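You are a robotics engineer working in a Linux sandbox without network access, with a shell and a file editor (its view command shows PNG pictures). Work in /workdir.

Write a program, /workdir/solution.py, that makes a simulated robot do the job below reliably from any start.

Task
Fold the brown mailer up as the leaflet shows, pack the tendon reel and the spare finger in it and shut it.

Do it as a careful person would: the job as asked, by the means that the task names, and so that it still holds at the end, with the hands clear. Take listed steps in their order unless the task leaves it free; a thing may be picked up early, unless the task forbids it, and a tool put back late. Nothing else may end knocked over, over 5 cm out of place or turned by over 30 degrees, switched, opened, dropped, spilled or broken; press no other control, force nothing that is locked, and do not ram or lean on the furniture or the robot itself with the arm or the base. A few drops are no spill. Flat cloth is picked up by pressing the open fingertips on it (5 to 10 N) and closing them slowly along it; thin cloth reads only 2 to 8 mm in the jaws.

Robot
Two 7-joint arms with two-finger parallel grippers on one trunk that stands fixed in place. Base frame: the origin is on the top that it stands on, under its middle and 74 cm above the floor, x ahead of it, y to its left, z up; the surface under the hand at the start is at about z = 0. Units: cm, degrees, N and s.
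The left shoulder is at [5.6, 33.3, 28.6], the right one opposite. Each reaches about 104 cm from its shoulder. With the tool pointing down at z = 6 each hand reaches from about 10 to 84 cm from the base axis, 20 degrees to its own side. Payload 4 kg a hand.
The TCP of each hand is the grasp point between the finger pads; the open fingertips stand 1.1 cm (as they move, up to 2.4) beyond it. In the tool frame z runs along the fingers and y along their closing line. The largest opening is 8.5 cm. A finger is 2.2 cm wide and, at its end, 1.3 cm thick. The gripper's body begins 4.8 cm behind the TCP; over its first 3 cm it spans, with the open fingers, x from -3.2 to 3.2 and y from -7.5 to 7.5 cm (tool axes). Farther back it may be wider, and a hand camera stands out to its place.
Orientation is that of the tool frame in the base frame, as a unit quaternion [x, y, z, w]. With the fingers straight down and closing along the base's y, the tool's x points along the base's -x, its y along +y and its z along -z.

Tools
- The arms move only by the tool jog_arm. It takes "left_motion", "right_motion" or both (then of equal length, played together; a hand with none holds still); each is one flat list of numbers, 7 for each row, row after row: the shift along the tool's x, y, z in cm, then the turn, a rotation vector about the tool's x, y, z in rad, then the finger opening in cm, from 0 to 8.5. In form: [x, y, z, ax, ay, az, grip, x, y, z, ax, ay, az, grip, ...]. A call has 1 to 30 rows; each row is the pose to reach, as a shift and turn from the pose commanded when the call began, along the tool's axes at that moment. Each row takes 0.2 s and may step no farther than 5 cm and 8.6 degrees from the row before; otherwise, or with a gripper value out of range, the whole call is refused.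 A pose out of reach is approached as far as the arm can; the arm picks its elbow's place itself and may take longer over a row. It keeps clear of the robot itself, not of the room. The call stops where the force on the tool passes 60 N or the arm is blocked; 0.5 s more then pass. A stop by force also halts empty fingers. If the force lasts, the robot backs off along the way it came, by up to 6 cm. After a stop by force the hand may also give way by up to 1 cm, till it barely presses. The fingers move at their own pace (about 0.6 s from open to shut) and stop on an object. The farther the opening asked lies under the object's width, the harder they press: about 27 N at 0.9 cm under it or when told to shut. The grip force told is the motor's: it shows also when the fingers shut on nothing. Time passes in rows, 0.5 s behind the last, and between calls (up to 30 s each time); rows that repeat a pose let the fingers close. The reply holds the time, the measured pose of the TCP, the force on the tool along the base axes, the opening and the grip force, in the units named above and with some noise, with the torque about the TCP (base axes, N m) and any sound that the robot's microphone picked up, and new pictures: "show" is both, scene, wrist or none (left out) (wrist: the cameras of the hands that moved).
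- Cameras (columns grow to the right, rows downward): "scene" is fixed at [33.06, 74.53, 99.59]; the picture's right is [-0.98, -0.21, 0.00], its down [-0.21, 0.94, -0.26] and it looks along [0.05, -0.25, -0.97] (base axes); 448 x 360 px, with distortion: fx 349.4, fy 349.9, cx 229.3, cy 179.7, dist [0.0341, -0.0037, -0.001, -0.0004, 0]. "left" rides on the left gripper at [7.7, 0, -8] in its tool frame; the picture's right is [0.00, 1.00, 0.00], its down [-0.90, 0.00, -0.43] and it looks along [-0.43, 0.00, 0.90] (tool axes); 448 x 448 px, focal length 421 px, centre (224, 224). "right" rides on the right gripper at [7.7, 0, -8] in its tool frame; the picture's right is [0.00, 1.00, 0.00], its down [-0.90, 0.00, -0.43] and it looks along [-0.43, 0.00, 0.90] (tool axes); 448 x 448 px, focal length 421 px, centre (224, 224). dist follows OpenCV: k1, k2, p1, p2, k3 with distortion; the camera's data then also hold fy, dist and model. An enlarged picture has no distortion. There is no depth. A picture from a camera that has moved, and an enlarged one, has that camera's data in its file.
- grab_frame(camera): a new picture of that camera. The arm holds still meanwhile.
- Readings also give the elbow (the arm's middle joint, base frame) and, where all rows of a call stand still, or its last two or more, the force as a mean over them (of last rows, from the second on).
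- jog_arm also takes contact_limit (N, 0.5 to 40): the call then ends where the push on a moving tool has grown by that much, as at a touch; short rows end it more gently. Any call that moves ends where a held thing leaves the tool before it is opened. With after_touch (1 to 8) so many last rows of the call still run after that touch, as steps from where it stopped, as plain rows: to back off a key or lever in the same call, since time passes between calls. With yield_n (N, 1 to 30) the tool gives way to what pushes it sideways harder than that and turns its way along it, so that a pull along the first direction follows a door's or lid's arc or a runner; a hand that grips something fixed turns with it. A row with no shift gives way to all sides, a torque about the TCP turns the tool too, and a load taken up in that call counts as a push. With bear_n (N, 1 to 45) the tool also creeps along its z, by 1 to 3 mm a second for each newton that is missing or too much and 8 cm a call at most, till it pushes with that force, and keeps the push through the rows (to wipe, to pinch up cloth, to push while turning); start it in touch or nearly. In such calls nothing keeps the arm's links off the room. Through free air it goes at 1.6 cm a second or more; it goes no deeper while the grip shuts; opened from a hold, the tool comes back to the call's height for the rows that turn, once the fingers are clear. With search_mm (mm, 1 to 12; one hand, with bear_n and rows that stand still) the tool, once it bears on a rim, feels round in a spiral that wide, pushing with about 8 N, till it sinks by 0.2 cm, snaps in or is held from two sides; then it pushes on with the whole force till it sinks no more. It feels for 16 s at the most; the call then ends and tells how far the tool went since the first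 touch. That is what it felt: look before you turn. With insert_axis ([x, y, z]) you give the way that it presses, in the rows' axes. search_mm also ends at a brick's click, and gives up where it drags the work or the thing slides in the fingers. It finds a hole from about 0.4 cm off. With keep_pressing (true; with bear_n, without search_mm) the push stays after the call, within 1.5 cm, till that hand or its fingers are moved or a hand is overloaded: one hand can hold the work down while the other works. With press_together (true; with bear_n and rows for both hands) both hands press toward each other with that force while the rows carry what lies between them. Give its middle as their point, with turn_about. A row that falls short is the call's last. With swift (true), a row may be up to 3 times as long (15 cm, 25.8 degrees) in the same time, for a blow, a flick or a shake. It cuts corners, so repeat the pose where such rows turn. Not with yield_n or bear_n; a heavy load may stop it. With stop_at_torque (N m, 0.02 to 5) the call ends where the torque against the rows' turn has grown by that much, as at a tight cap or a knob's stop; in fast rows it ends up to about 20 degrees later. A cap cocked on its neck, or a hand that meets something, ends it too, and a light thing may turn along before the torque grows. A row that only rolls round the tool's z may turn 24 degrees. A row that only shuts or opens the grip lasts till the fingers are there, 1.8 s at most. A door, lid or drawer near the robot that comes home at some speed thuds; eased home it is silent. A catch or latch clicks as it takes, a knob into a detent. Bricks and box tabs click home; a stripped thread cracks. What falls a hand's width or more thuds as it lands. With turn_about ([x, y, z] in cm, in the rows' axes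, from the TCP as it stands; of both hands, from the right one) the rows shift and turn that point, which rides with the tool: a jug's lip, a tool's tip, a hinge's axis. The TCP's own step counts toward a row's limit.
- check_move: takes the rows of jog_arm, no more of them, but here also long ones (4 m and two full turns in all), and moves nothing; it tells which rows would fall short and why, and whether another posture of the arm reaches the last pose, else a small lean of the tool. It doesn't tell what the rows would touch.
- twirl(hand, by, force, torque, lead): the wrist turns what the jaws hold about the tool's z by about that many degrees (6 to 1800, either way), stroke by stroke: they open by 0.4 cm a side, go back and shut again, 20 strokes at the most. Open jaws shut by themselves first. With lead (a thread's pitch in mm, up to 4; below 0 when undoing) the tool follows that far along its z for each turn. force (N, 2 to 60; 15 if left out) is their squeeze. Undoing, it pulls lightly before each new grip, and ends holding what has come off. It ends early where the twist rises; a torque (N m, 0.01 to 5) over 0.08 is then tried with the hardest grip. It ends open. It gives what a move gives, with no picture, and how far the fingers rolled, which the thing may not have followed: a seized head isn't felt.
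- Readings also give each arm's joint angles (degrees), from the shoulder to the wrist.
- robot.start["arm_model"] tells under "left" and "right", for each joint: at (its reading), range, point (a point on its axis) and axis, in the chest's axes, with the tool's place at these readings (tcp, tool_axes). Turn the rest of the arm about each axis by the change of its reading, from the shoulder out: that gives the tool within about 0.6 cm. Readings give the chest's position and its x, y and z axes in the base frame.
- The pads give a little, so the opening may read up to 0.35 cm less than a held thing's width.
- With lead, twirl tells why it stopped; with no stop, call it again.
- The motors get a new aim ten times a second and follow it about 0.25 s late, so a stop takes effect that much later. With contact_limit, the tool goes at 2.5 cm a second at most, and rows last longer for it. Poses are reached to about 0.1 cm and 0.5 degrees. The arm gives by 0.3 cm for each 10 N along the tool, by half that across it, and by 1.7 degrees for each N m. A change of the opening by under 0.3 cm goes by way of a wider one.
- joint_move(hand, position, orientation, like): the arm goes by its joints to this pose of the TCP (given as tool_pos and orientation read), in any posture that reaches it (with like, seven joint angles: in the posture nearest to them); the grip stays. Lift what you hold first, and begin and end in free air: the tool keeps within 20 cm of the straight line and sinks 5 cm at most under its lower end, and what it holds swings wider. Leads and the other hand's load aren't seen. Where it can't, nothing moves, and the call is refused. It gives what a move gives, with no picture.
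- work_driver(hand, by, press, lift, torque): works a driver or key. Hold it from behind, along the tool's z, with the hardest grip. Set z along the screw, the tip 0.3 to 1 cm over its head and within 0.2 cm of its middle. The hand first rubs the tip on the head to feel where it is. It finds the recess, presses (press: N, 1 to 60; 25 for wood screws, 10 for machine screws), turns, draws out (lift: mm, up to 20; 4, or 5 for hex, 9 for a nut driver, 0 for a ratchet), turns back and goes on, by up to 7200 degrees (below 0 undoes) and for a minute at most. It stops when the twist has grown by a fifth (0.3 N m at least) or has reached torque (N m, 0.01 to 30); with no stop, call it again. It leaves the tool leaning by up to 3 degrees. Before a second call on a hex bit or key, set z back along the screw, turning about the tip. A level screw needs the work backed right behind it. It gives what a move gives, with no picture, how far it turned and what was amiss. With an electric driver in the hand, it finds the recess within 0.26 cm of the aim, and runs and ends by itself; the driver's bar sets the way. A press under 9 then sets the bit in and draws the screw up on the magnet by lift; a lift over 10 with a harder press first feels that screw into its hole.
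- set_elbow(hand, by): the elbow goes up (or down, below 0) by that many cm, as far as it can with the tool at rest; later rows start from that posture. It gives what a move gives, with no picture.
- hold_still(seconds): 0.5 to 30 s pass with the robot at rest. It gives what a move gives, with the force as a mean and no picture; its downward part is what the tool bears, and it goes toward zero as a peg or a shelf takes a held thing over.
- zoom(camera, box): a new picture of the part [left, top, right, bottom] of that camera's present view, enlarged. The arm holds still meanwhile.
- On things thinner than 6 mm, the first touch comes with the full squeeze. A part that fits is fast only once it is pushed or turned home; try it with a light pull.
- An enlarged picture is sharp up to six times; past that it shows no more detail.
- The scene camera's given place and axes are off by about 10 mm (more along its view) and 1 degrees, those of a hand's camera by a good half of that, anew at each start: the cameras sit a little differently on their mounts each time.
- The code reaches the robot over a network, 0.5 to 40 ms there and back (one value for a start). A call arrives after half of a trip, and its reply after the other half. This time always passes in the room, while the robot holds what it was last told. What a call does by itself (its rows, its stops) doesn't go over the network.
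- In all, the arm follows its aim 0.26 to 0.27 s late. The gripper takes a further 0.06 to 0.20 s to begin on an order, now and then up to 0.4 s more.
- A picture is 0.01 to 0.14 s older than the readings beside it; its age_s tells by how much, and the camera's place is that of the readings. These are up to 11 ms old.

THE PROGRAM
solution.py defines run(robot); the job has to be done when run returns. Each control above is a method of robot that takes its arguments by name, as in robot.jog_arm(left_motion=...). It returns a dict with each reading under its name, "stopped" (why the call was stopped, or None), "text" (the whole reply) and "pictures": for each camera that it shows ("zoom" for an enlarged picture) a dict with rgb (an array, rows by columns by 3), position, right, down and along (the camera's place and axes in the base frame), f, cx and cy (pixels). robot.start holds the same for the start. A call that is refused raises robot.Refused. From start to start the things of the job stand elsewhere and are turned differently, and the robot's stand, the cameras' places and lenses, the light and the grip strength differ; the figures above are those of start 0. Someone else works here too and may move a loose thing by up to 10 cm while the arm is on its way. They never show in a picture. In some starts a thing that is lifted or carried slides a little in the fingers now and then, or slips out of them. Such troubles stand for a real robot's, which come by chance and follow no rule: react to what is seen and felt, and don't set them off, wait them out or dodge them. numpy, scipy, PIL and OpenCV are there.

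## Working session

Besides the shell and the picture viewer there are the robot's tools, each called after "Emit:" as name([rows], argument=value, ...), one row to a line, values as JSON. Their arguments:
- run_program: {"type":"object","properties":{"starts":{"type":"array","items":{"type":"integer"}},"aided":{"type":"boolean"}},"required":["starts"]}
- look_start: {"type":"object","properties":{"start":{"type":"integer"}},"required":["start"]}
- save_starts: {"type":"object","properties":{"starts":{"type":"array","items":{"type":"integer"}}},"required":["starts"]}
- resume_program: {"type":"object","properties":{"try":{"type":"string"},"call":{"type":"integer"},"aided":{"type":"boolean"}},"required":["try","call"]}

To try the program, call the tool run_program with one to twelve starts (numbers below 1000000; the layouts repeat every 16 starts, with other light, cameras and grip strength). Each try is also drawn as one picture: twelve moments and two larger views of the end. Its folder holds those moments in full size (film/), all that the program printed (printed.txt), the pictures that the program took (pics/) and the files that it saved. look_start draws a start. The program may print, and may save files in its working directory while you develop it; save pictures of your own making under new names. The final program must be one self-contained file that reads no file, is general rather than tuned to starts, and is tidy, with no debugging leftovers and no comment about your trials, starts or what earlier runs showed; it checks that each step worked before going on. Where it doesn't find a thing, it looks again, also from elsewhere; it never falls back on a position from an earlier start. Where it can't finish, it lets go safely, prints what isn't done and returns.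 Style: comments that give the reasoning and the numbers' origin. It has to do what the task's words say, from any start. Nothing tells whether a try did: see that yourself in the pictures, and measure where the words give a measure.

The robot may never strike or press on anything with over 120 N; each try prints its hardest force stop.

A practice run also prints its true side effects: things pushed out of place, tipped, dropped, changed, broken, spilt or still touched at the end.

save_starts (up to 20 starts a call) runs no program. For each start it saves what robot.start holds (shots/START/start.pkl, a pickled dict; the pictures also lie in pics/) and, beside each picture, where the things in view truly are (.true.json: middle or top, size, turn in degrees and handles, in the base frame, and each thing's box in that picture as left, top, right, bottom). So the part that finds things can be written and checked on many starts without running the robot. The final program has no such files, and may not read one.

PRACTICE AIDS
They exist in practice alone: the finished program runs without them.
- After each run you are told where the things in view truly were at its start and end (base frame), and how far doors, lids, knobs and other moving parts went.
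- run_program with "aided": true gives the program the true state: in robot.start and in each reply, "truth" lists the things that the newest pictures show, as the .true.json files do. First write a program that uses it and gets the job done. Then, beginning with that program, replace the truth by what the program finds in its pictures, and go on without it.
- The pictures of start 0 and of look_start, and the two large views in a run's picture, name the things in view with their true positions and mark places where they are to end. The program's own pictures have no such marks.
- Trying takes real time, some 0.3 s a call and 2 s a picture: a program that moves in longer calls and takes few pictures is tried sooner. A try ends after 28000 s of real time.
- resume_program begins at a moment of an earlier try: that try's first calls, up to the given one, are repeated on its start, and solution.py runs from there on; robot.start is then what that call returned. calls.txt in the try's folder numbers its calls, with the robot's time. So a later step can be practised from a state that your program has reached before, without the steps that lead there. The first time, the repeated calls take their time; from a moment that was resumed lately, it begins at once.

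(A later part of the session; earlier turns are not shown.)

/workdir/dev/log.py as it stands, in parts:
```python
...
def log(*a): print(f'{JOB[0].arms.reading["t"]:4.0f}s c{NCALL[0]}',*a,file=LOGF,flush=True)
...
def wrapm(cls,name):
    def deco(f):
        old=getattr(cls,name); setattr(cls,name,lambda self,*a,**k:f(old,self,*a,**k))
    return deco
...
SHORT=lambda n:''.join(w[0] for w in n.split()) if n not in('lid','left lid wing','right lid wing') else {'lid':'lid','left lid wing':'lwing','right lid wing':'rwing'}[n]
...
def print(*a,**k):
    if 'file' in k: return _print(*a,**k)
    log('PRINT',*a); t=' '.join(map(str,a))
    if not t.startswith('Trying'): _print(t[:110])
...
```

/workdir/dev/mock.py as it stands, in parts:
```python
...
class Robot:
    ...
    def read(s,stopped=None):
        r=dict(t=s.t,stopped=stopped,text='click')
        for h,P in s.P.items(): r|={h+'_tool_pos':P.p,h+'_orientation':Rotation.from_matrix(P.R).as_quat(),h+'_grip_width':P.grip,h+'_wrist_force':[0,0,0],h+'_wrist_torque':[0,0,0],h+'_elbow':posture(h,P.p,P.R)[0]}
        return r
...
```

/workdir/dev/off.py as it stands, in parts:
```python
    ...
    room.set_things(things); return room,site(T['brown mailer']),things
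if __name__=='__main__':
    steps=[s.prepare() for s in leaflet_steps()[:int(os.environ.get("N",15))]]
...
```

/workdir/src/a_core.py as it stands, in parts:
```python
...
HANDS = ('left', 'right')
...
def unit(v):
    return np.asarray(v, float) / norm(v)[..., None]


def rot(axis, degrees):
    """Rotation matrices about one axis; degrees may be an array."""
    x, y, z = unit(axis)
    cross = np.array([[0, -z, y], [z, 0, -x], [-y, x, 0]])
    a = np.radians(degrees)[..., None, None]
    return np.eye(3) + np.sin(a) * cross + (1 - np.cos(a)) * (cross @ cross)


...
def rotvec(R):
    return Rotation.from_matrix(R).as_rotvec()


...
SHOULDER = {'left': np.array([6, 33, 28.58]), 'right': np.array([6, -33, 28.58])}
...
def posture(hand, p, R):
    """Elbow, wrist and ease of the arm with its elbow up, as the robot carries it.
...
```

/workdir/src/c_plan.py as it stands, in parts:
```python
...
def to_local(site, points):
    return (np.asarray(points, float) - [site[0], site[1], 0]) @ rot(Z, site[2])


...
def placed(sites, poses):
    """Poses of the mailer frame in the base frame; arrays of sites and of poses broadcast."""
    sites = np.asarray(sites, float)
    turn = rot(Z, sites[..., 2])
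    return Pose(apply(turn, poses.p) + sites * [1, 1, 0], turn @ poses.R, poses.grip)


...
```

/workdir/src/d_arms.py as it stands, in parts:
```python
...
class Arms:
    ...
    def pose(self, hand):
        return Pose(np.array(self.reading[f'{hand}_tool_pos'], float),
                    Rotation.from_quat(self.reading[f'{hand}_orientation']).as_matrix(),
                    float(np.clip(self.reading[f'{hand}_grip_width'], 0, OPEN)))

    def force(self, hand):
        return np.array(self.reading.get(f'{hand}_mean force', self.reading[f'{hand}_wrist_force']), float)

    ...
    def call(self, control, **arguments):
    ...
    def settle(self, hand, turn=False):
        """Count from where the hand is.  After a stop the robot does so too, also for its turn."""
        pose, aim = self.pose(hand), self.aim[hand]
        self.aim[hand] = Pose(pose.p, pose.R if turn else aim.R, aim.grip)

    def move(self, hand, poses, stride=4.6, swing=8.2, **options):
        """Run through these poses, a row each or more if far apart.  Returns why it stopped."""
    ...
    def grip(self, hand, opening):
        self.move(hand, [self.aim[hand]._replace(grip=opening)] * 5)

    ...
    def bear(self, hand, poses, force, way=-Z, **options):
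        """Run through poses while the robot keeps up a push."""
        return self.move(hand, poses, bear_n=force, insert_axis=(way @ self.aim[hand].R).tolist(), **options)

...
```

```bash
cd /workdir; ./lg runs/068_start6 2 130| grep -v "glance" | head -50; echo; ./lg runs/068_start9 0 130| grep -v glance | head -60
```

```text
 279s c133 == 2 set the back wall upright [593s] [22.8 47.6 -52.9]
 304s c145 hold right flap [17.6 0. 0.3] lean 20 g 7.12
 304s c145 bend left m 1.8 axis [-0.2 0.3 0.9] cam [1. 0.1 0.2] tip [0. 11.4 16.2]
 353s c162 find8 prior [-0.1 0. 0.1] err [-0.1 0.1 0.2] 0.91/0.05 fw=91(72) bw=94(92) lid=-47(-45) 
 353s c162 == 3 fold in the left back ear [779s] [22.9 47.7 -52.8]
 370s c168 hold right pinch [2.7 -5.1 3.3] lean 30 g 0.23
 370s c168 bend left m 2.3 axis [-0.7 0.2 0.6] cam [0.7 0.4 0.6] tip [-10.4 9.4 3.3]
 390s c176 find10 prior [-0.2 0. 0.5] err [0. 0.2 0.5] 0.98/0.06 lbe=83(82) 
 390s c176 == 4 fold in the left front ear [908s] [22.9 47.7 -52.5]
 402s c179 bend left m 1.8 axis [-0.3 0.3 0.9] cam [-0. -1. 0.3] tip [-12.7 -6.3 3.4]
 419s c186 find11 prior [-0.1 0.1 0.4] err [0. 0.1 0.4] 0.98/0.05 lfe=84(84) 
 419s c186 == 5 fold in the right back ear [1037s] [22.8 47.7 -52.6]
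 423s c188 slide 27 [22.83 47.66 -52.64] [31.83 38.66 77.36]
 468s c194 hold right pinch [2.7 -5.1 3.3] lean 30 g 0.26
 492s c203 hold left pinch [2.7 -5.1 3.3] lean 30 g 0.26
 509s c211 find13 prior [0.1 0. 0.3] err [0. 0.1 0.2] 0.98/0.05 
 525s c217 hold right pinch [-4.1 -5.1 3.4] lean 15 g 0.24
 525s c217 bend left m 2.2 axis [0.7 0.2 0.6] cam [0.7 -0.4 -0.6] tip [10.4 9.4 3.3]
 544s c225 find15 prior [-0.2 -0.1 0.4] err [-0.1 0. 0.4] 0.97/0.05 rbe=78(79) 
 544s c225 == 6 fold in the right front ear [1230s] [31.7 38.4 77.4]
 550s c227 bend left m 1.9 axis [0.3 0. 1. ] cam [-0.5 -0.9 0.2] tip [12.9 -6.6 3. ]
 567s c233 find16 prior [-0.2 0. 0.4] err [0. 0. 0.6] 0.97/0.05 rfe=84(85) 
 567s c233 == 7 raise the right side [1273s] [31.7 38.4 77.6]
 571s c234 bend left m 2.1 axis [0.3 -0. 1. ] cam [0. -1. -0.] tip [17.4 2.4 -0.8]
 595s c244 find17 prior [-0.1 -0.1 0.4] err [0. -0.1 0.6] 0.97/0.05 row=43(41) rwt=19(28) riw=10(3) 
 595s c244 == 8 roll in and lock the right side [1332s] [31.8 38.4 77.6]
 617s c254 hold right pinch [-2.7 -5.1 3.3] lean 30 g 0.24
 617s c254 bend left m 2.0 axis [-0. -0. 1.] cam [0. -1. 0.] tip [18.4 -1.2 7.7]
 634s c261 find19 prior [0. 0. -0.2] err [0.2 0. 0.1] 0.94/0.05 row=91(90) rwt=88(77) riw=90(102) 
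 643s c264 bend left m 2.0 axis [-0. -0. 1.] cam [0. 1. 0.] tip [18.4 -1.2 7.7]
 662s c271 find20 prior [0. 0. -0.2] err [0.2 0. -0.1] 0.94/0.05 row=91(90) rwt=88(76) riw=90(103) 
 666s c272 bend left m 2.1 axis [-0. -0.2 1. ] cam [0. -1. -0.2] tip [18.4 1.1 8. ]
 684s c279 find21 prior [0. 0. -0.2] err [0.2 0. 0. ] 0.93/0.05 row=92(90) rwt=87(75) riw=90(104) 
 690s c280 bend left m 2.1 axis [-0. -0.2 1. ] cam [0. -1. -0.2] tip [18.4 2.3 8. ]
 707s c287 find22 prior [0. 0. -0.2] err [0.2 0. 0.1] 0.96/0.05 row=91(90) rwt=88(75) riw=90(104) 
 711s c288 bend left m 2.1 axis [-0. -0.2 1. ] cam [0. -1. -0.2] tip [18.4 -0.1 8. ]
 729s c295 find23 prior [0. 0. -0.2] err [0.2 0. 0. ] 0.94/0.05 row=91(90) rwt=87(81) riw=90(98) 
 734s c296 bend left m 1.6 axis [-0. -0. 1.] cam [0. -1. 0.] tip [18.4 0. 7.7]
 751s c303 find24 prior [0. 0. -0.2] err [0.2 0. 0.1] 0.96/0.05 row=91(90) rwt=88(80) riw=90(99) 
 751s c303 PRINT Giving up: it failed time and again. Not done: roll in and lock the right side; raise the left side; roll in and 
 760s c306 end [1631s] bw=83 lbe=82 lid=-44 lwing=0 low=0 rbe=89 lwt=0 tf=-1 rwing=0 riw=99 liw=-0 rwt=80 row=90 rfe=89 fw=90 lfe=

 73s c47 survey [26.42 39.5 -157.6 ] [0. 0.1 0.4] Table(yaw=-135.0, low=array([-86.5, -26. ]), high=array([34.5, 43.5])) [59.87 15
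 73s c47 == 0 raise the front wall [124s] [26.4 39.5 -157.6]
 90s c57 hold right base [-3.5 1.9 0.7] lean 35 g 6.57
 90s c57 bend left m 3.0 axis [-0.2 -0. 1. ] cam [0. -1. 0.] tip [-4.8 -12.2 0.2]
 132s c79 find2 prior [-0.3 -0.2 0.2] err [0. 0. 0.4] 0.98/0.06 fw=70(71) 
 132s c79 == 1 raise the back wall [242s] [26.5 39.7 -157.6]
 132s c79 slide 19 [26.5 39.75 -157.65] [23.5 48.75 -67.65]
 172s c83 hold left pinch [-4.1 -5.1 3.4] lean 15 g 0.22
 191s c91 find4 prior [0. 0. 0.] err [0. 0.1 -0.1] 0.96/0.05 
 212s c102 hold right flap [17.6 0. 0.3] lean 20 g 7.15
 212s c102 bend left m 2.2 axis [-0.5 -0.2 0.9] cam [0. -1. -0.2] tip [-3.2 27.7 0.5]
 258s c124 find6 prior [-0.1 0.3 -0.3] err [-2.3 -0.3 1. ] 0.73/0.10 fw=79(71) bw=78(14) lid=4(14) 
 258s c124 CHEAT site
 276s c134 hold right flap [17.6 0. 0.3] lean 20 g 7.13
 276s c134 bend left m 1.5 axis [-0.2 -0. 1. ] cam [0. -1. 0.] tip [-3.1 27.8 0.2]
 302s c145 find8 prior [-0.2 0.8 -1. ] err [-0.1 0. -0.3] 0.95/0.05 bw=51(52) lid=20(21) 
 302s c145 == 2 set the back wall upright [674s] [23.2 48.8 -67.3]
 328s c157 hold right flap [17.6 0. 0.3] lean 20 g 7.13
 328s c157 bend left m 1.8 axis [-0. 0.3 1. ] cam [1. 0. 0.] tip [-4. 11.4 16.2]
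 375s c173 find10 prior [-0.1 0.5 -0.7] err [0.1 0. -0.2] 0.90/0.06 fw=89(73) bw=92(93) lid=-46(-45) 
 375s c173 == 3 fold in the left back ear [869s] [23.2 48.7 -67.2]
 397s c180 hold right pinch [2.7 -5.1 3.3] lean 30 g 0.23
 397s c180 bend left m 2.1 axis [-0.8 0.1 0.6] cam [-0.6 0. -0.8] tip [-10.2 9.4 3.7]
 419s c189 find12 prior [0.2 0. -0.3] err [0. -0.1 -0.2] 0.99/0.06 lbe=85(85) 
 419s c189 == 4 fold in the left front ear [1012s] [23. 48.7 -67.2]
 424s c190 bend left m 1.9 axis [-0.3 0. 1. ] cam [0.5 -0.9 0.2] tip [-12.9 -6.6 3. ]
 442s c197 find13 prior [0.2 0. -0.3] err [0. -0.1 -0.3] 0.98/0.05 lfe=85(87) 
 442s c197 == 5 fold in the right back ear [1094s] [23. 48.7 -67.3]
 467s c206 hold left pinch [-2.7 -5.1 3.3] lean 30 g 0.23
 467s c206 bend right m 1.5 axis [0.8 0.1 0.6] cam [-0.6 -0. 0.8] tip [10.2 9.4 3.7]
 484s c213 find15 prior [0.2 -0.1 -0.2] err [-0.2 0.1 -0.1] 0.96/0.06 rbe=79(79) 
 484s c213 == 6 fold in the right front ear [1158s] [23.4 49. -67.1]
 490s c214 bend right m 1.6 axis [0.3 0. 1. ] cam [-0.5 0.9 0.2] tip [12.1 -6.6 3.3]
 508s c221 find16 prior [0.2 -0.1 -0.2] err [0.1 0.1 0. ] 0.97/0.05 rfe=-3(-41) 
 512s c222 bend right m 1.6 axis [0.3 0. 1. ] cam [0.5 0.9 -0.2] tip [12.9 -6.6 3. ]
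 528s c230 find17 prior [0.2 0. -0.2] err [0.1 0.1 0. ] 0.95/0.05 rfe=81(-41) 
 532s c231 bend right m 1.5 axis [0.3 0. 1. ] cam [0.8 0.5 -0.3] tip [12.5 -6.8 3. ]
 549s c239 find18 prior [0.2 0. -0.2] err [0.1 0.1 0. ] 0.96/0.05 rfe=82(-41) 
 560s c242 bend right m 1.5 axis [0.3 0. 1. ] cam [-0.8 -0.5 0.3] tip [12.5 -6.8 3. ]
 576s c248 find19 prior [0.2 0. -0.2] err [-0.1 0.1 -0.1] 0.95/0.05 rfe=82(-41) 
 582s c250 bend right m 1.2 axis [0.3 0. 1. ] cam [1. -0. -0.3] tip [12.5 -6.6 3. ]
 597s c257 find20 prior [0.2 0. -0.2] err [0.1 0.1 0. ] 0.96/0.05 rfe=82(-41) 
 605s c259 bend right m 1.2 axis [0.3 0. 1. ] cam [-1. 0. 0.3] tip [12.5 -6.6 3. ]
 622s c266 find21 prior [0.2 0. -0.1] err [-0.2 0.1 -0.1] 0.97/0.05 rfe=80(-41) 
 622s c266 PRINT Giving up: it failed time and again. Not done: fold in the right front ear; raise the right side; roll in and loc
 629s c269 end [1409s] tf=0 lwt=-0 low=0 lfe=87 liw=-0 lbe=85 fw=73 lid=-44 bw=80 lwing=0 rbe=79 rwing=0 rfe=-41 row=0 rwt=0 riw=0
```

```bash
cd /workdir; grep -rn -i "click" runs/0[3-5]*/printed.txt runs/0[3-5]*/log.txt 2>/dev/null | cut -c1-200 | head -8; cat > dev/rec.py <<'E'
import pickle,sys,cv2,numpy as np
def load(f):
    out=[]
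    with open(f,'rb') as h:
        while True:
            try: out.append(pickle.load(h))
            except EOFError: return out
if __name__=='__main__':
    # python dev/rec.py run n [n ...] : sheet of the pictures of these finds
    R=load(sys.argv[1]+'/rec.pkl'); ims=[]
    for n in sys.argv[2:]:
        for r in R:
            if r['tag'][1]==int(n):
                im=cv2.imdecode(r['png'],1)[...,::-1].copy(); cv2.putText(im,f"{r['tag'][0]}{n} {r['hand']}",(4,16),0,.55,(0,255,255),2); ims.append(im)
    ims+=[ims[0]*0]*(-len(ims)%min(3,len(ims))); c=min(3,len(ims))
    cv2.imwrite('v/a.png',np.vstack([np.hstack(ims[k:k+c]) for k in range(0,len(ims),c)]))
E
python dev/rec.py runs/068_start2 17 18 19
```

```text
runs/049_start2/printed.txt:3:mid F [-1.  -0.4  0.6] g 4.18 1N bw=73 e=0.1,0.1,0.2 fw=90 lbe=63 lfe=65 lid=-44 low=1 rbe=89 rfe=89 riw=78 row=88 rwt=55 clicks 0
runs/049_start2/printed.txt:4:g13 F [-3.7  1.6  6.2] g 1.65 10N low=0 rfe=90 riw=114 row=90 rwt=50 clicks 0
runs/049_start2/printed.txt:5:g09 F [-2.5  2.2  5.2] g 1.26 13N bw=74 e=0.1,0.1,-0.8 riw=118 rwt=52 clicks 0
runs/049_start2/printed.txt:6:g09down F [ 1.8  2.4 15.9] g 1.26 13N e=0.1,0.1,0.2 rwt=53 clicks 0
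runs/049_start2/printed.txt:7:g0 F [ 5.1  2.2 16.4] g 0.74 34N bw=75 riw=124 rwt=55 clicks 0
runs/049_start2/printed.txt:8:g0down F [13.3  6.4 33.1] g 0.74 34N  clicks 0
runs/049_start2/printed.txt:9:lean F [ 1.5  2.  -0.6] g 1.11 26N bw=76 e=0.3,0.0,-0.8 fw=91 low=1 riw=125 rwt=54 clicks 0
runs/049_start2/printed.txt:10:leandown F [ 3.4  3.7 12.6] g 1.20 26N bw=77 e=0.1,-0.1,-0.8 riw=124 rwt=56 clicks 0
```

View /workdir/v/a.png

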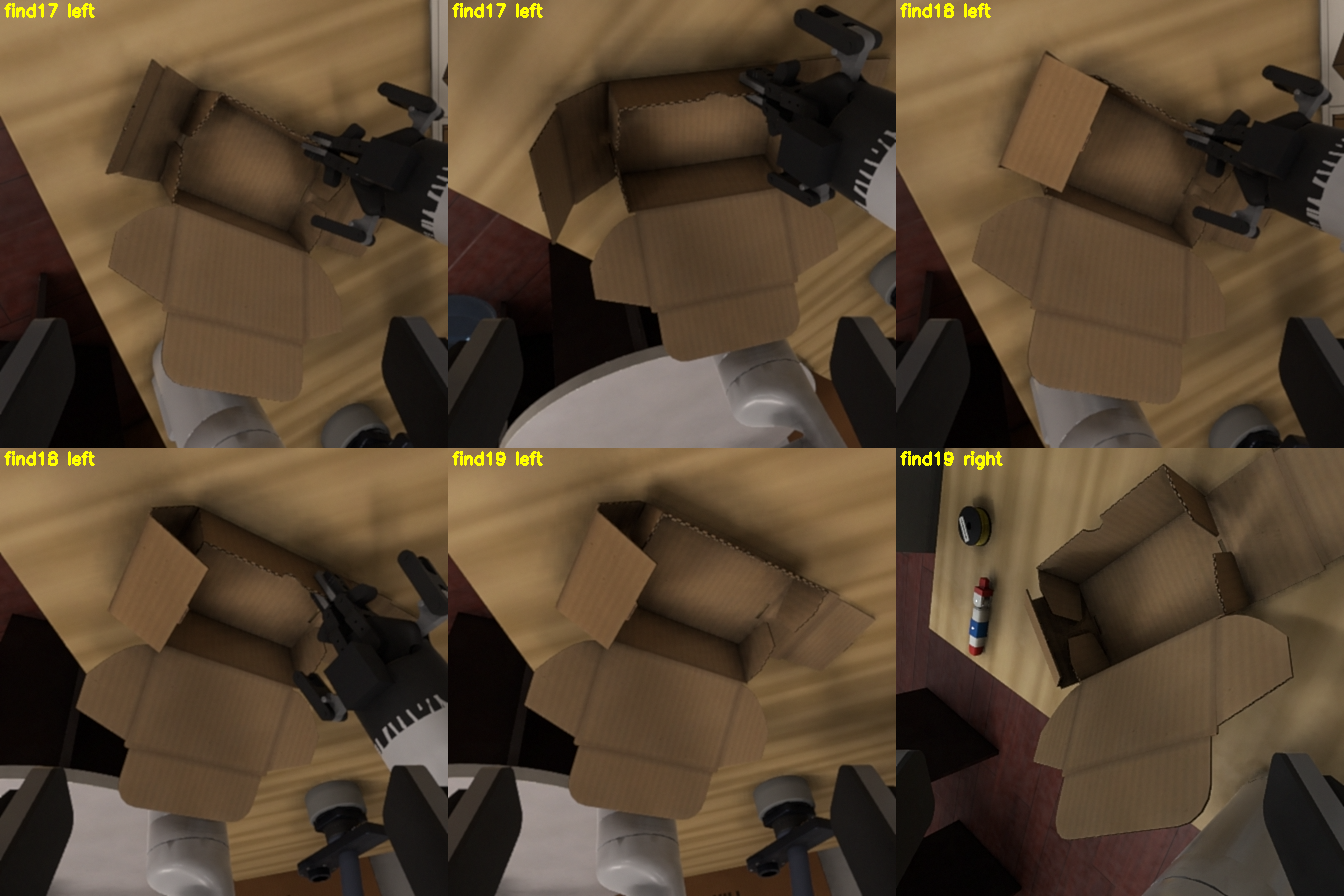

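```bash
cd /workdir; sed -n 284,289p src/b_strokes.py; cat > dev/x1.py <<'E'
def st(j,hand,tag):
    a=j.arms; F=a.force(hand)@rot(Z,j.site[2]); P=a.pose(hand); gf=a.reading[f'{hand}_gripper_force']
    r=a.call('grab_frame',camera=hand); T={t['name'].replace('brown mailer ',''):t for t in r.get('truth') or []}
    tip=to_local(j.site,P.p+P.R[:,2]*2.4)
    log(tag,'tip',tip.round(2),'F',F.round(0),f'g {P.grip:.2f} {gf:.0f}N',' '.join(f'{SHORT(k)}={t["now"]:.0f}' for k,t in sorted(T.items()) if 'now' in t and ('right' in k and 'wing' not in k or k in('front wall','back wall'))),'clicks',a.clicks)
@wrapm(Bending,'bend')
def _(old,self,step,plan):
    arms,hand=self.arms,plan.worker; path=[placed(self.site,p) for p in plan.stroke]
    arms.move(hand,[path[1]],contact_limit=5); n=len(path)
    arms.move(hand,path[2:n-18]); st(self,hand,'pre')
    for a,b in((18,16),(16,14),(14,12),(12,9),(9,4)):
        arms.move(hand,path[n-a:n-b]); st(self,hand,f'r{b}')
    arms.grip(hand,0); st(self,hand,'shut')
    arms.bear(hand,[arms.aim[hand]]*12,12); st(self,hand,'bear12')
    arms.bear(hand,[arms.aim[hand]]*12,25); st(self,hand,'bear25')
    arms.settle(hand); arms.move(hand,path[-4:]); st(self,hand,'end')
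    raise KeyError
E
./rs runs/068_start2 8 dev/x1.py; cat build
```

```text
    start = leading(40, 36, 2)
    path = [(backed_off(start[0], 4), start[1]), start]
    path += [leading(*state) for state in ((40, 36), (45, 38), (50, 40), (54, 44), (58, 49), (62, 55), (65, 62), (68, 69), (70, 76),
                                           (72, 83), (74, 90), (75, 97), (77, 103))]
    path += [squeezing(*row) for row in ((grip, 5.8, 1.2, 96), (grip, 5.4, 0.6, 100), (grip, 4.7, 0.3, 110), (grip, 4.0, 0.3, 119),
                                         (4.2, 3.4, 0.3, 128), (3.4, 3.0, 0.3, 140), (2.6, 3.0, 0.3, 150),
resume 068_start2 call 230
#!/bin/sh
# ./build [FLAG=value ...] : src parts + development logging;  ./build final : the program alone
if [ "$1" = final ]; then cat src/[a-g]_*.py > solution.py
else { cat src/[a-g]_*.py; for a in "$@"; do case "$a" in *.py) cat "$a";; *) echo "$a";; esac; done; cat dev/log.py; } > solution.py; fi
python -m py_compile solution.py
```

```bash
cd /workdir; cat > build <<'E'
#!/bin/sh
# ./build [FLAG=value ...] [dev/xN.py] : src parts + development logging (+ experiment);  ./build final : the program alone
if [ "$1" = final ]; then cat src/[a-g]_*.py > solution.py
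else { cat src/[a-g]_*.py; for a in "$@"; do case "$a" in dev/x*.py) ;; *.py) cat "$a";; *) echo "$a";; esac; done; cat dev/log.py; for a in "$@"; do case "$a" in dev/x*.py) cat "$a";; esac; done; } > solution.py; fi
python -m py_compile solution.py
E
./rs runs/068_start2 8 dev/x1.py
```

```text
resume 068_start2 call 230
```

Emit:
resume_program(try="068_start2", call=230, aided=true)

```text
start 2: the program ran to its end; ended at 601 s after 22 calls; force stops 0; side effects: wh mailer front is still touched; picture: runs/069_start2/film.png
truly, at the start (base frame, cm): brown mailer middle [27.5, 43.4, 0.1], turned -108.0 degrees; tendon reel middle [49.2, 59.3, 0.9], turned 172.0 degrees; brown mailer inside top [27.9, 43.3, 0.3], turned -108.0 degrees; spare finger middle [38.3, 64.7, 1.0], turned -44.0 degrees; brown mailer back wall middle [35.3, 40.9, 0.1], turned to -0.0 degrees (shut 90.0, open 0.0); leaflet middle [57.6, 15.3, 13.3], turned -138.0 degrees; brown mailer left back ear middle [38.4, 51.0, 0.1], turned to 0.0 degrees (shut 90.0, open 0.0); brown mailer lid middle [42.9, 38.4, 0.1], turned to -0.0 degrees (shut 90.0, open 0.0); brown mailer left lid wing middle [46.0, 47.8, 0.1], turned to 0.0 degrees (shut 90.0, open 0.0); brown mailer left outer wall middle [31.2, 54.6, 0.1], turned to -0.0 degrees (shut 90.0, open 0.0); brown mailer left wall top middle [32.2, 57.7, 0.1], turned to -0.0 degrees (shut 90.0, open 0.0); brown mailer tuck flap middle [50.2, 36.0, 0.1], turned to -0.0 degrees (shut 90.0, open 0.0); brown mailer right back ear middle [31.8, 30.8, 0.1], turned to 0.0 degrees (shut 90.0, open 0.0); brown mailer right lid wing middle [39.8, 28.9, 0.1], turned to 0.0 degrees (shut 90.0, open 0.0); brown mailer left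 inner wall middle [33.2, 60.8, 0.1], turned to -0.0 degrees (shut 90.0, open 0.0); brown mailer front wall middle [19.8, 45.9, 0.1], turned to 0.0 degrees (shut 90.0, open 0.0)
truly, at the end (base frame, cm): brown mailer middle [30.1, 37.4, 0.1], turned 92.0 degrees; tendon reel middle [49.2, 59.3, 0.9], turned 172.0 degrees; brown mailer inside top [29.7, 37.4, 0.3], turned 92.0 degrees; spare finger middle [38.5, 64.6, 1.0], turned -40.0 degrees; brown mailer front wall middle [35.3, 37.6, 3.1], turned to 89.7 degrees (shut 90.0, open 0.0); brown mailer right wall top middle [29.8, 45.9, 6.2], turned to 86.3 degrees (shut 90.0, open 0.0); brown mailer left front ear middle [33.3, 28.9, 3.0], turned to 85.0 degrees (shut 90.0, open 0.0); brown mailer right inner wall middle [29.9, 45.6, 3.3], turned to 93.0 degrees (shut 90.0, open 0.0); brown mailer right outer wall middle [29.8, 46.2, 3.2], turned to 89.5 degrees (shut 90.0, open 0.0); brown mailer right back ear middle [26.6, 45.8, 3.2], turned to 89.4 degrees (shut 90.0, open 0.0); brown mailer right front ear middle [32.7, 46.0, 3.0], turned to 89.4 degrees (shut 90.0, open 0.0); brown mailer right lid wing middle [20.3, 47.1, 9.5], turned to 0.1 degrees (shut 90.0, open 0.0); brown mailer left outer wall middle [30.5, 25.7, 0.1], turned to 0.4 degrees (shut 90.0, open 0.0); brown mailer back wall middle [24.7, 37.3, 3.2], turned to 83.9 degrees (shut 90.0, open 0.0); brown mailer lid middle [20.6, 37.1, 9.4], turned to -42.5 degrees (shut 90.0, open 0.0); brown mailer left lid wing middle [20.9, 27.2, 9.5], turned to 0.0 degrees (shut 90.0, open 0.0)
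truly, parts that move: brown mailer back wall turns from 90 (shut) to 0 (open) degrees: -0 at the start, -0.3 to 167.2 on the way, 83.9 at the end; brown mailer left back ear turns from 90 (shut) to 0 (open) degrees: 0 at the start, -80.3 to 138.3 on the way, 86.2 at the end; brown mailer lid turns from 90 (shut) to 0 (open) degrees: -0 at the start, -79.6 to 28.1 on the way, -42.5 at the end; brown mailer left lid wing turns from 90 (shut) to 0 (open) degrees: 0 at the start, 0 to 0 on the way, 0 at the end; brown mailer left outer wall turns from 90 (shut) to 0 (open) degrees: -0 at the start, -0 to 3.2 on the way, 0.4 at the end; brown mailer left wall top turns from 90 (shut) to 0 (open) degrees: -0 at the start, -0 to 0.3 on the way, 0.3 at the end; brown mailer tuck flap turns from 90 (shut) to 0 (open) degrees: -0 at the start, -2.4 to 8.3 on the way, 0 at the end; brown mailer right back ear turns from 90 (shut) to 0 (open) degrees: 0 at the start, -80.3 to 125 on the way, 89.4 at the end
CRASH   ~~~~~~~~~^^^^^^^^^^^^
  File "solution.py", line 2376, in <lambda>
    old=getattr(cls,name); setattr(
```

```bash
cd /workdir; grep -v "^ *File\|^    " runs/069_start2/log.txt | cut -c1-200
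```

```text
 568s c230 == 8 roll in and lock the right side [1376s] [30.1 37.7 92.4]
 581s c234 pre tip [6.53 2.18 4.75] F [-1. -0.  1.] g 4.60 0N bw=83 fw=90 rbe=90 rfe=90 riw=24 row=90 rwt=88 clicks 0
 582s c236 r16 tip [6.71 2.21 3.54] F [ 0. -1.  1.] g 4.24 1N bw=83 fw=90 rbe=90 rfe=90 riw=39 row=90 rwt=90 clicks 0
 584s c238 r14 tip [7.47 2.17 3.24] F [-1. -0. -0.] g 2.61 1N bw=84 fw=90 rbe=90 rfe=90 riw=59 row=90 rwt=91 clicks 0
 584s c240 r12 tip [7.92 2.17 3.29] F [-1.  0. -0.] g 1.54 9N bw=84 fw=90 rbe=89 rfe=89 riw=78 row=89 rwt=88 clicks 0
 586s c242 r9 tip [8.05 2.14 3.37] F [0. 1. 1.] g 1.13 16N bw=84 fw=90 rbe=89 rfe=90 riw=100 row=90 rwt=74 clicks 0
 587s c244 r4 tip [8.13 2.12 3.  ] F [ 1.  0. 10.] g 0.83 9N bw=84 fw=90 rbe=90 rfe=90 riw=107 row=90 rwt=73 clicks 0
 594s c246 shut tip [8.19 2.09 2.74] F [1. 0. 6.] g 0.82 7N bw=84 fw=90 rbe=90 rfe=90 riw=97 row=90 rwt=83 clicks 1
 597s c248 bear12 tip [8.17 2.05 1.87] F [1. 0. 8.] g 0.82 7N bw=84 fw=90 rbe=90 rfe=90 riw=97 row=90 rwt=83 clicks 1
 600s c250 bear25 tip [8.21 2.04 0.39] F [ 1.  1. 17.] g 0.82 7N bw=84 fw=90 rbe=89 rfe=90 riw=93 row=90 rwt=87 clicks 1
 601s c252 end tip [8.24 0.97 9.32] F [1. 0. 1.] g 2.95 0N bw=84 fw=90 rbe=89 rfe=89 riw=93 row=90 rwt=86 clicks 1
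Traceback (most recent call last):
KeyError
 601s c252 PRINT CRASH   ~~~~~~~~~^^^^^^^^^^^^
KeyError

 601s c252 end [1518s] bw=84 lbe=86 lid=-42 lwing=0 low=0 lwt=0 tf=-0 rbe=89 rwing=0 liw=0 fw=90 riw=93 rwt=86 row=90 rfe=89 lfe=85
```

```bash
cd /workdir; python dev/rec.py runs/068_start9 6 15 16
```

```text
(no output)
```

View /workdir/v/a.png

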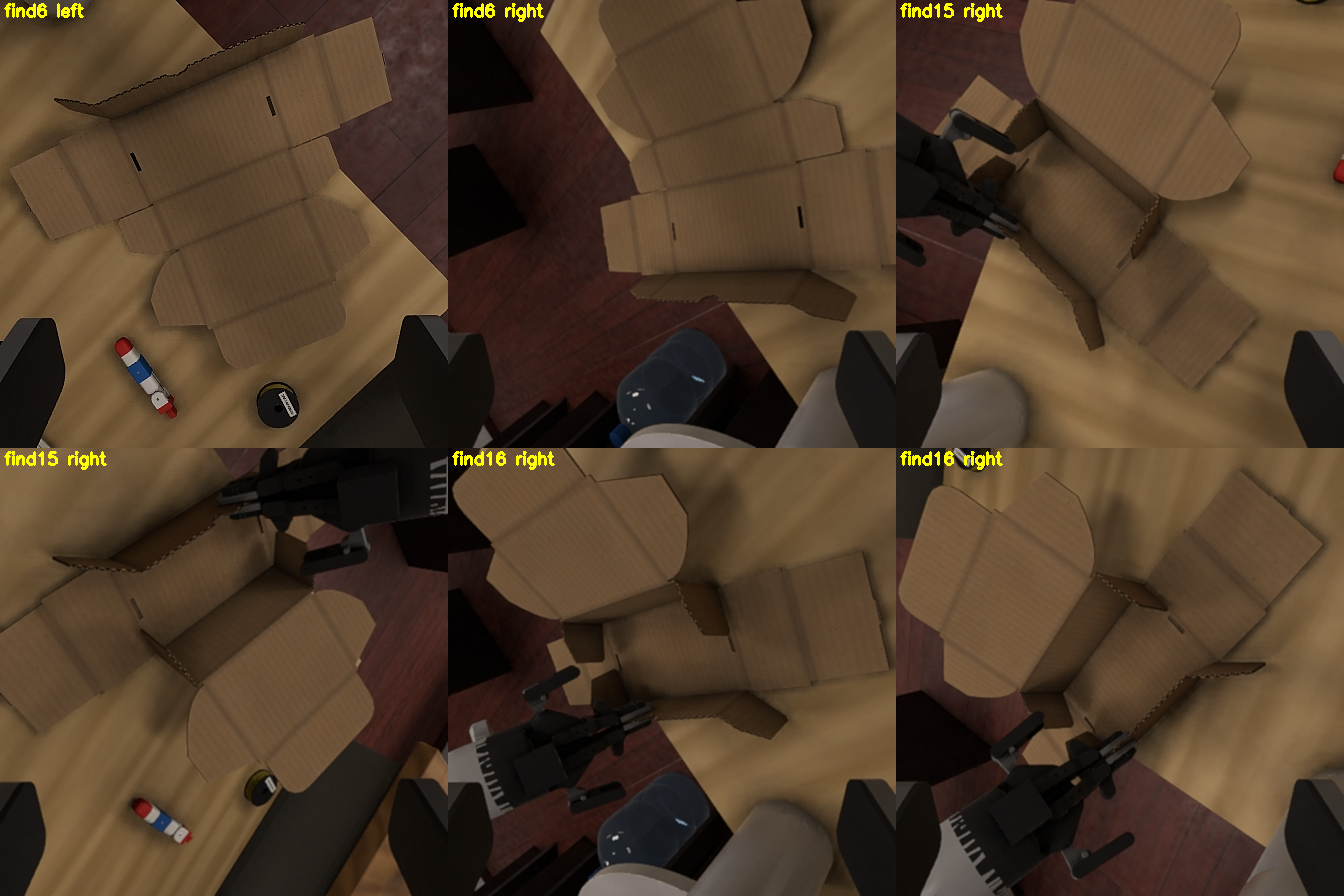

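```bash
cd /workdir; python dev/rec.py runs/068_start9 2 3 4 5; ls runs/068_start9/film
```

```text
00_0s.png
01_25s.png
02_62s.png
03_88s.png
04_113s.png
05_177s.png
06_214s.png
07_271s.png
08_337s.png
09_418s.png
10_520s.png
11_629s.png
```

View /workdir/v/a.png

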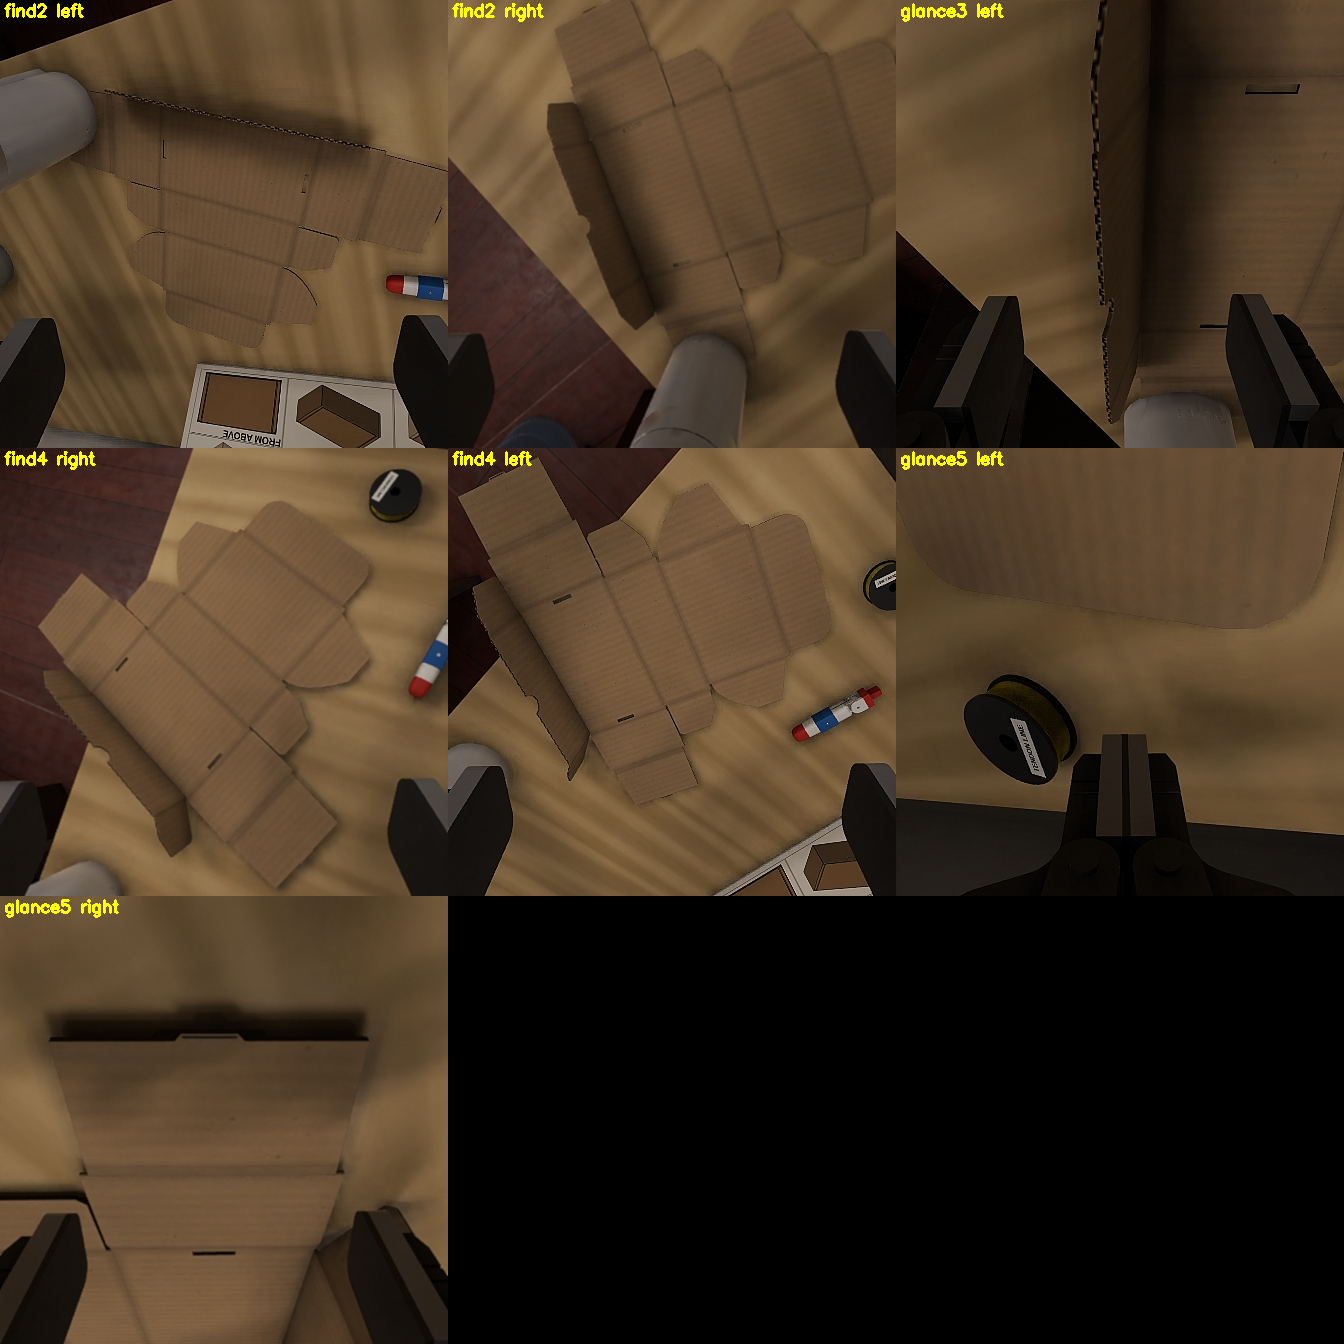

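```bash
cd /workdir; cat > dev/elb.py <<'E'
import sys,glob,pickle
exec(open('/workdir/src/a_core.py').read()); sys.path.insert(0,'/workdir/dev'); from rec import load
np.set_printoptions(precision=1,suppress=True,linewidth=200)
S=pickle.load(open(glob.glob('/workdir/shots/*/start.pkl')[0],'rb')); M=S['arm_model']
def fk(h,q):
    m=M[h]; J=m['joints'] if 'joints' in m else None
    R=np.eye(3); t=np.zeros(3); ax=[];pt=[]
    for j,a in zip(J,q):
        axis=R@unit(j['axis']); p=R@np.array(j['point'])+t; ax.append(axis);pt.append(p)
        T=rot(axis,a-j['at']); R=T@R; t=T@(t-p)+p
    tcp=R@np.array(m['tcp'])+t; ax=np.array(ax); pt=np.array(pt)
    return tcp+[0,0,28.58],R@np.array(m['tool_axes']).T,np.vstack([np.cross(ax,tcp-pt).T/100,ax.T]),pt+[0,0,28.58]
def dev(h,r):
    p=np.array(r[f'{h}_tool_pos']); R=Rotation.from_quat(r[f'{h}_orientation']).as_matrix(); e,w,_=posture(h,p,R)
    side=unit(np.cross(Z,w-SHOULDER[h])); return (np.array(r[f'{h}_elbow'])-e)@side
if __name__=='__main__':
    print({k:(v if k!='joints' else v[0]) for k,v in M['left'].items()})
    rows=[]
    for f in glob.glob('/workdir/runs/068*/moves.pkl'):
        for n,c,k,aim,a,b,st in load(f):
            for h in HANDS:
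                if f'{h}_motion' in k: rows.append((dev(h,a),dev(h,b),len(k[f'{h}_motion'])//7))
                if c=='set_elbow' and k['hand']==h: print('set',round(dev(h,a),1),round(dev(h,b),1),end='; ')
    rows=np.array(rows); print(); print(len(rows),np.percentile(abs(rows[:,1]),[50,75,90,95,99,100]),np.percentile(abs(rows[:,1]-rows[:,0]),[50,75,90,95,99,100]))
E
python dev/elb.py
```

```text
{'at': [-21.21, 26.53, 20.82, 86.28, -9.77, 68.96, -136.46], 'range': [[-175.0, 175.0], [-126.0, 126.0], [-175.0, 175.0], [2.0, 145.0], [-175.0, 175.0], [-117.0, 117.0], [-175.0, 175.0]], 'point': [[6.0, 33.0, -12.83], [5.81, 33.5, 0.0], [14.34, 37.49, 18.83], [23.5, 40.41, 37.55], [38.01, 53.33, 29.97], [45.19, 60.13, 26.17], [45.2, 60.13, 9.43]], 'axis': [[0.0, 0.0, -1.0], [-0.3618, 0.9323, 0.0], [0.4164, 0.1616, 0.8947], [-0.6346, 0.7563, 0.1588], [0.6767, 0.6431, -0.3586], [-0.6888, 0.725, 0.0004], [0.0001, 0.0006, -1.0]], 'slides': [False, False, False, False, False, False, False], 'tcp': [45.21, 60.14, -4.78], 'tool_axes': [[-1.0, 0.0002, -0.0001], [0.0002, 1.0, 0.0006], [0.0001, 0.0006, -1.0]]}
set 16.2 9.1; set -10.4 -5.1; set 8.2 6.2; set -14.5 -3.0; set -10.5 -3.5; set 8.7 5.9; set 9.5 6.1; set -6.9 -4.5; set -6.0 -3.8; set -7.4 -1.3; set 11.1 4.0; set 9.7 5.3; set -12.2 -4.1; set 7.7 1.7; set -10.2 -2.9; set -6.8 -4.7; set 9.3 4.8; set 8.0 6.1; set 21.6 16.3; set 11.0 5.7; set -9.1 -2.4; set 9.5 4.6; set -8.0 -4.9; set 8.6 4.9; set -7.3 -0.9; set 14.0 6.4; set 6.3 4.1; set 6.6 3.6; set 13.2 4.8; set -6.7 -3.6; set 7.1 4.4; set -12.6 -6.0; set -10.7 -5.3; set -6.0 -3.8; set -7.8 -5.5; set -9.2 -3.5; set 7.9 5.1; set -8.6 -8.4; set -7.4 -4.1; set 13.5 9.8; set 8.4 3.6; set 14.2 5.2; set -6.5 -4.2; set 9.0 1.5; set -9.3 -4.0; set 7.8 6.0; set -13.1 -6.3; set 6.3 4.0;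 set 8.4 6.6; set -11.8 -6.4; set -6.0 -3.8; 
693 [ 3.   4.2  6.3  9.2 14.6 21.6] [ 0.5  2.2  5.2  7.5 13.8 20.2]
```

```bash
cd /workdir; python - <<'E'
s=open('dev/elb.py').read()
s=s.replace("""    m=M[h]; J=m['joints'] if 'joints' in m else None
""","""    m=M[h]; J=[dict(axis=a,point=p,at=t) for a,p,t in zip(m['axis'],m['point'],m['at'])]
""")
s=s[:s.index("if __name__")]+'''
def moves():
    out=[]
    for f in sorted(glob.glob('/workdir/runs/068*/moves.pkl')):
        for n,c,k,aim,a,b,st in load(f):
            for h in HANDS:
                if f'{h}_motion' in k and not st and len(k)==1:
                    rows=np.reshape(k[f'{h}_motion'],(-1,7)); p,R,_=aim[h]
                    P=[(p+R@r[:3],R@Rotation.from_rotvec(r[3:6]).as_matrix()) for r in rows]
                    out.append((h,P,np.array(a[f'{h}_joint angles']),np.array(b[f'{h}_joint angles']),a,b))
    return out
def sim(h,P,q,W=np.ones(7),sub=2,null=None,lam=1e-6):
    q=q.copy(); p0,R0,_,_=fk(h,q)
    for p1,R1 in P:
        rv=rotvec(R0.T@R1)
        for s in np.arange(1,sub+1)/sub:
            p,R=p0+(p1-p0)*s,R0@Rotation.from_rotvec(rv*s).as_matrix()
            for it in range(2):
                a,A,J,_=fk(h,q); e=np.r_[(p-a)/100,rotvec(R@A.T)]; Jp=(J/W).T@np.linalg.inv((J/W)@J.T+lam*np.eye(6))
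                dq=Jp@e
                if null and it==0: dq+=(np.eye(7)-Jp@J)@null(h,q)/sub
                q+=np.degrees(dq)
        p0,R0=p1,R1
    return q
if __name__=='__main__':
    Ms=moves(); print(len(Ms)); res=[]
    for h,P,qa,qb,a,b in Ms:
        if abs(dev(h,b)-dev(h,a))>4:
            q=sim(h,P,qa); e=fk(h,q)[3][3]; eb=fk(h,qb)[3][3]; side=unit(np.cross(Z,fk(h,qb)[3][5]-SHOULDER[h]))
            res.append((dev(h,a),dev(h,b),dev(h,b)+(e-eb)@side,len(P)))
    res=np.array(res); print(res[:40]); print(np.percentile(abs(res[:,1]-res[:,2]),[50,75,90,100]))
'''
open('dev/elb.py','w').write(s)
E
python dev/elb.py | tr '\n' ' ' | sed 's/  */ /g'
```

```text
538 [[ -5.8 1.8 2. 16. ] [ 1.6 -4.3 -3.6 10. ] [ -4. 16.2 16.4 11. ] [ 9.1 -0.6 -0.5 30. ] [ -0.6 5.8 5.9 13. ] [ 4. -10.4 -10.5 10. ] [ -5.2 -14.5 -14.8 23. ] [ -3. 1.6 1.5 15. ] [ 4. -2.6 -3. 7. ] [ 1.3 -5.5 -5.4 8. ] [ -5.2 -10.5 -10.9 12. ] [ -1.3 -5.5 -5.2 30. ] [ -1.6 2.8 2.6 25. ] [ 2.8 8.7 8.6 19. ] [ -5.2 0. -0. 8. ] [ 0. 5.6 6.1 6. ] [ 5.6 -0.7 -0.5 10. ] [ -0.7 -6.2 -5.7 30. ] [ -5.3 9.5 10.2 10. ] [ 6.1 -4.3 -4. 22. ] [ 2.1 -3.2 -3.1 26. ] [ 0.9 -3.2 -3.1 28. ] [ -1.4 5.1 5. 26. ] [ 5.1 11.1 10.8 21. ] [ -5. 1.2 1. 30. ] [ 1.9 -2.8 -2.9 12. ] [ -2.4 9.7 10.5 11. ] [ 5.3 -1.1 -1.4 27. ] [ 1.8 -2.4 -2.3 7. ] [ 4.4 -1.7 -2. 14. ] [ 3.8 -12.2 -11.7 13. ] [ -4.1 -10.2 -10.2 19. ] [ 0.4 -6.8 -6.8 20. ] [ -1.5 2.8 2.9 10. ] [ 0.1 9.3 9.3 6. ] [ 3.2 -3. -3. 25. ] [ 4.8 -0.5 -0.7 5. ] [ -0.5 8. 8.7 11. ] [ -5.5 0.5 0.8 27. ] [ 5.1 0.8 0.9 30. ]] [0.1 0.3 0.6 2.1] 
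```

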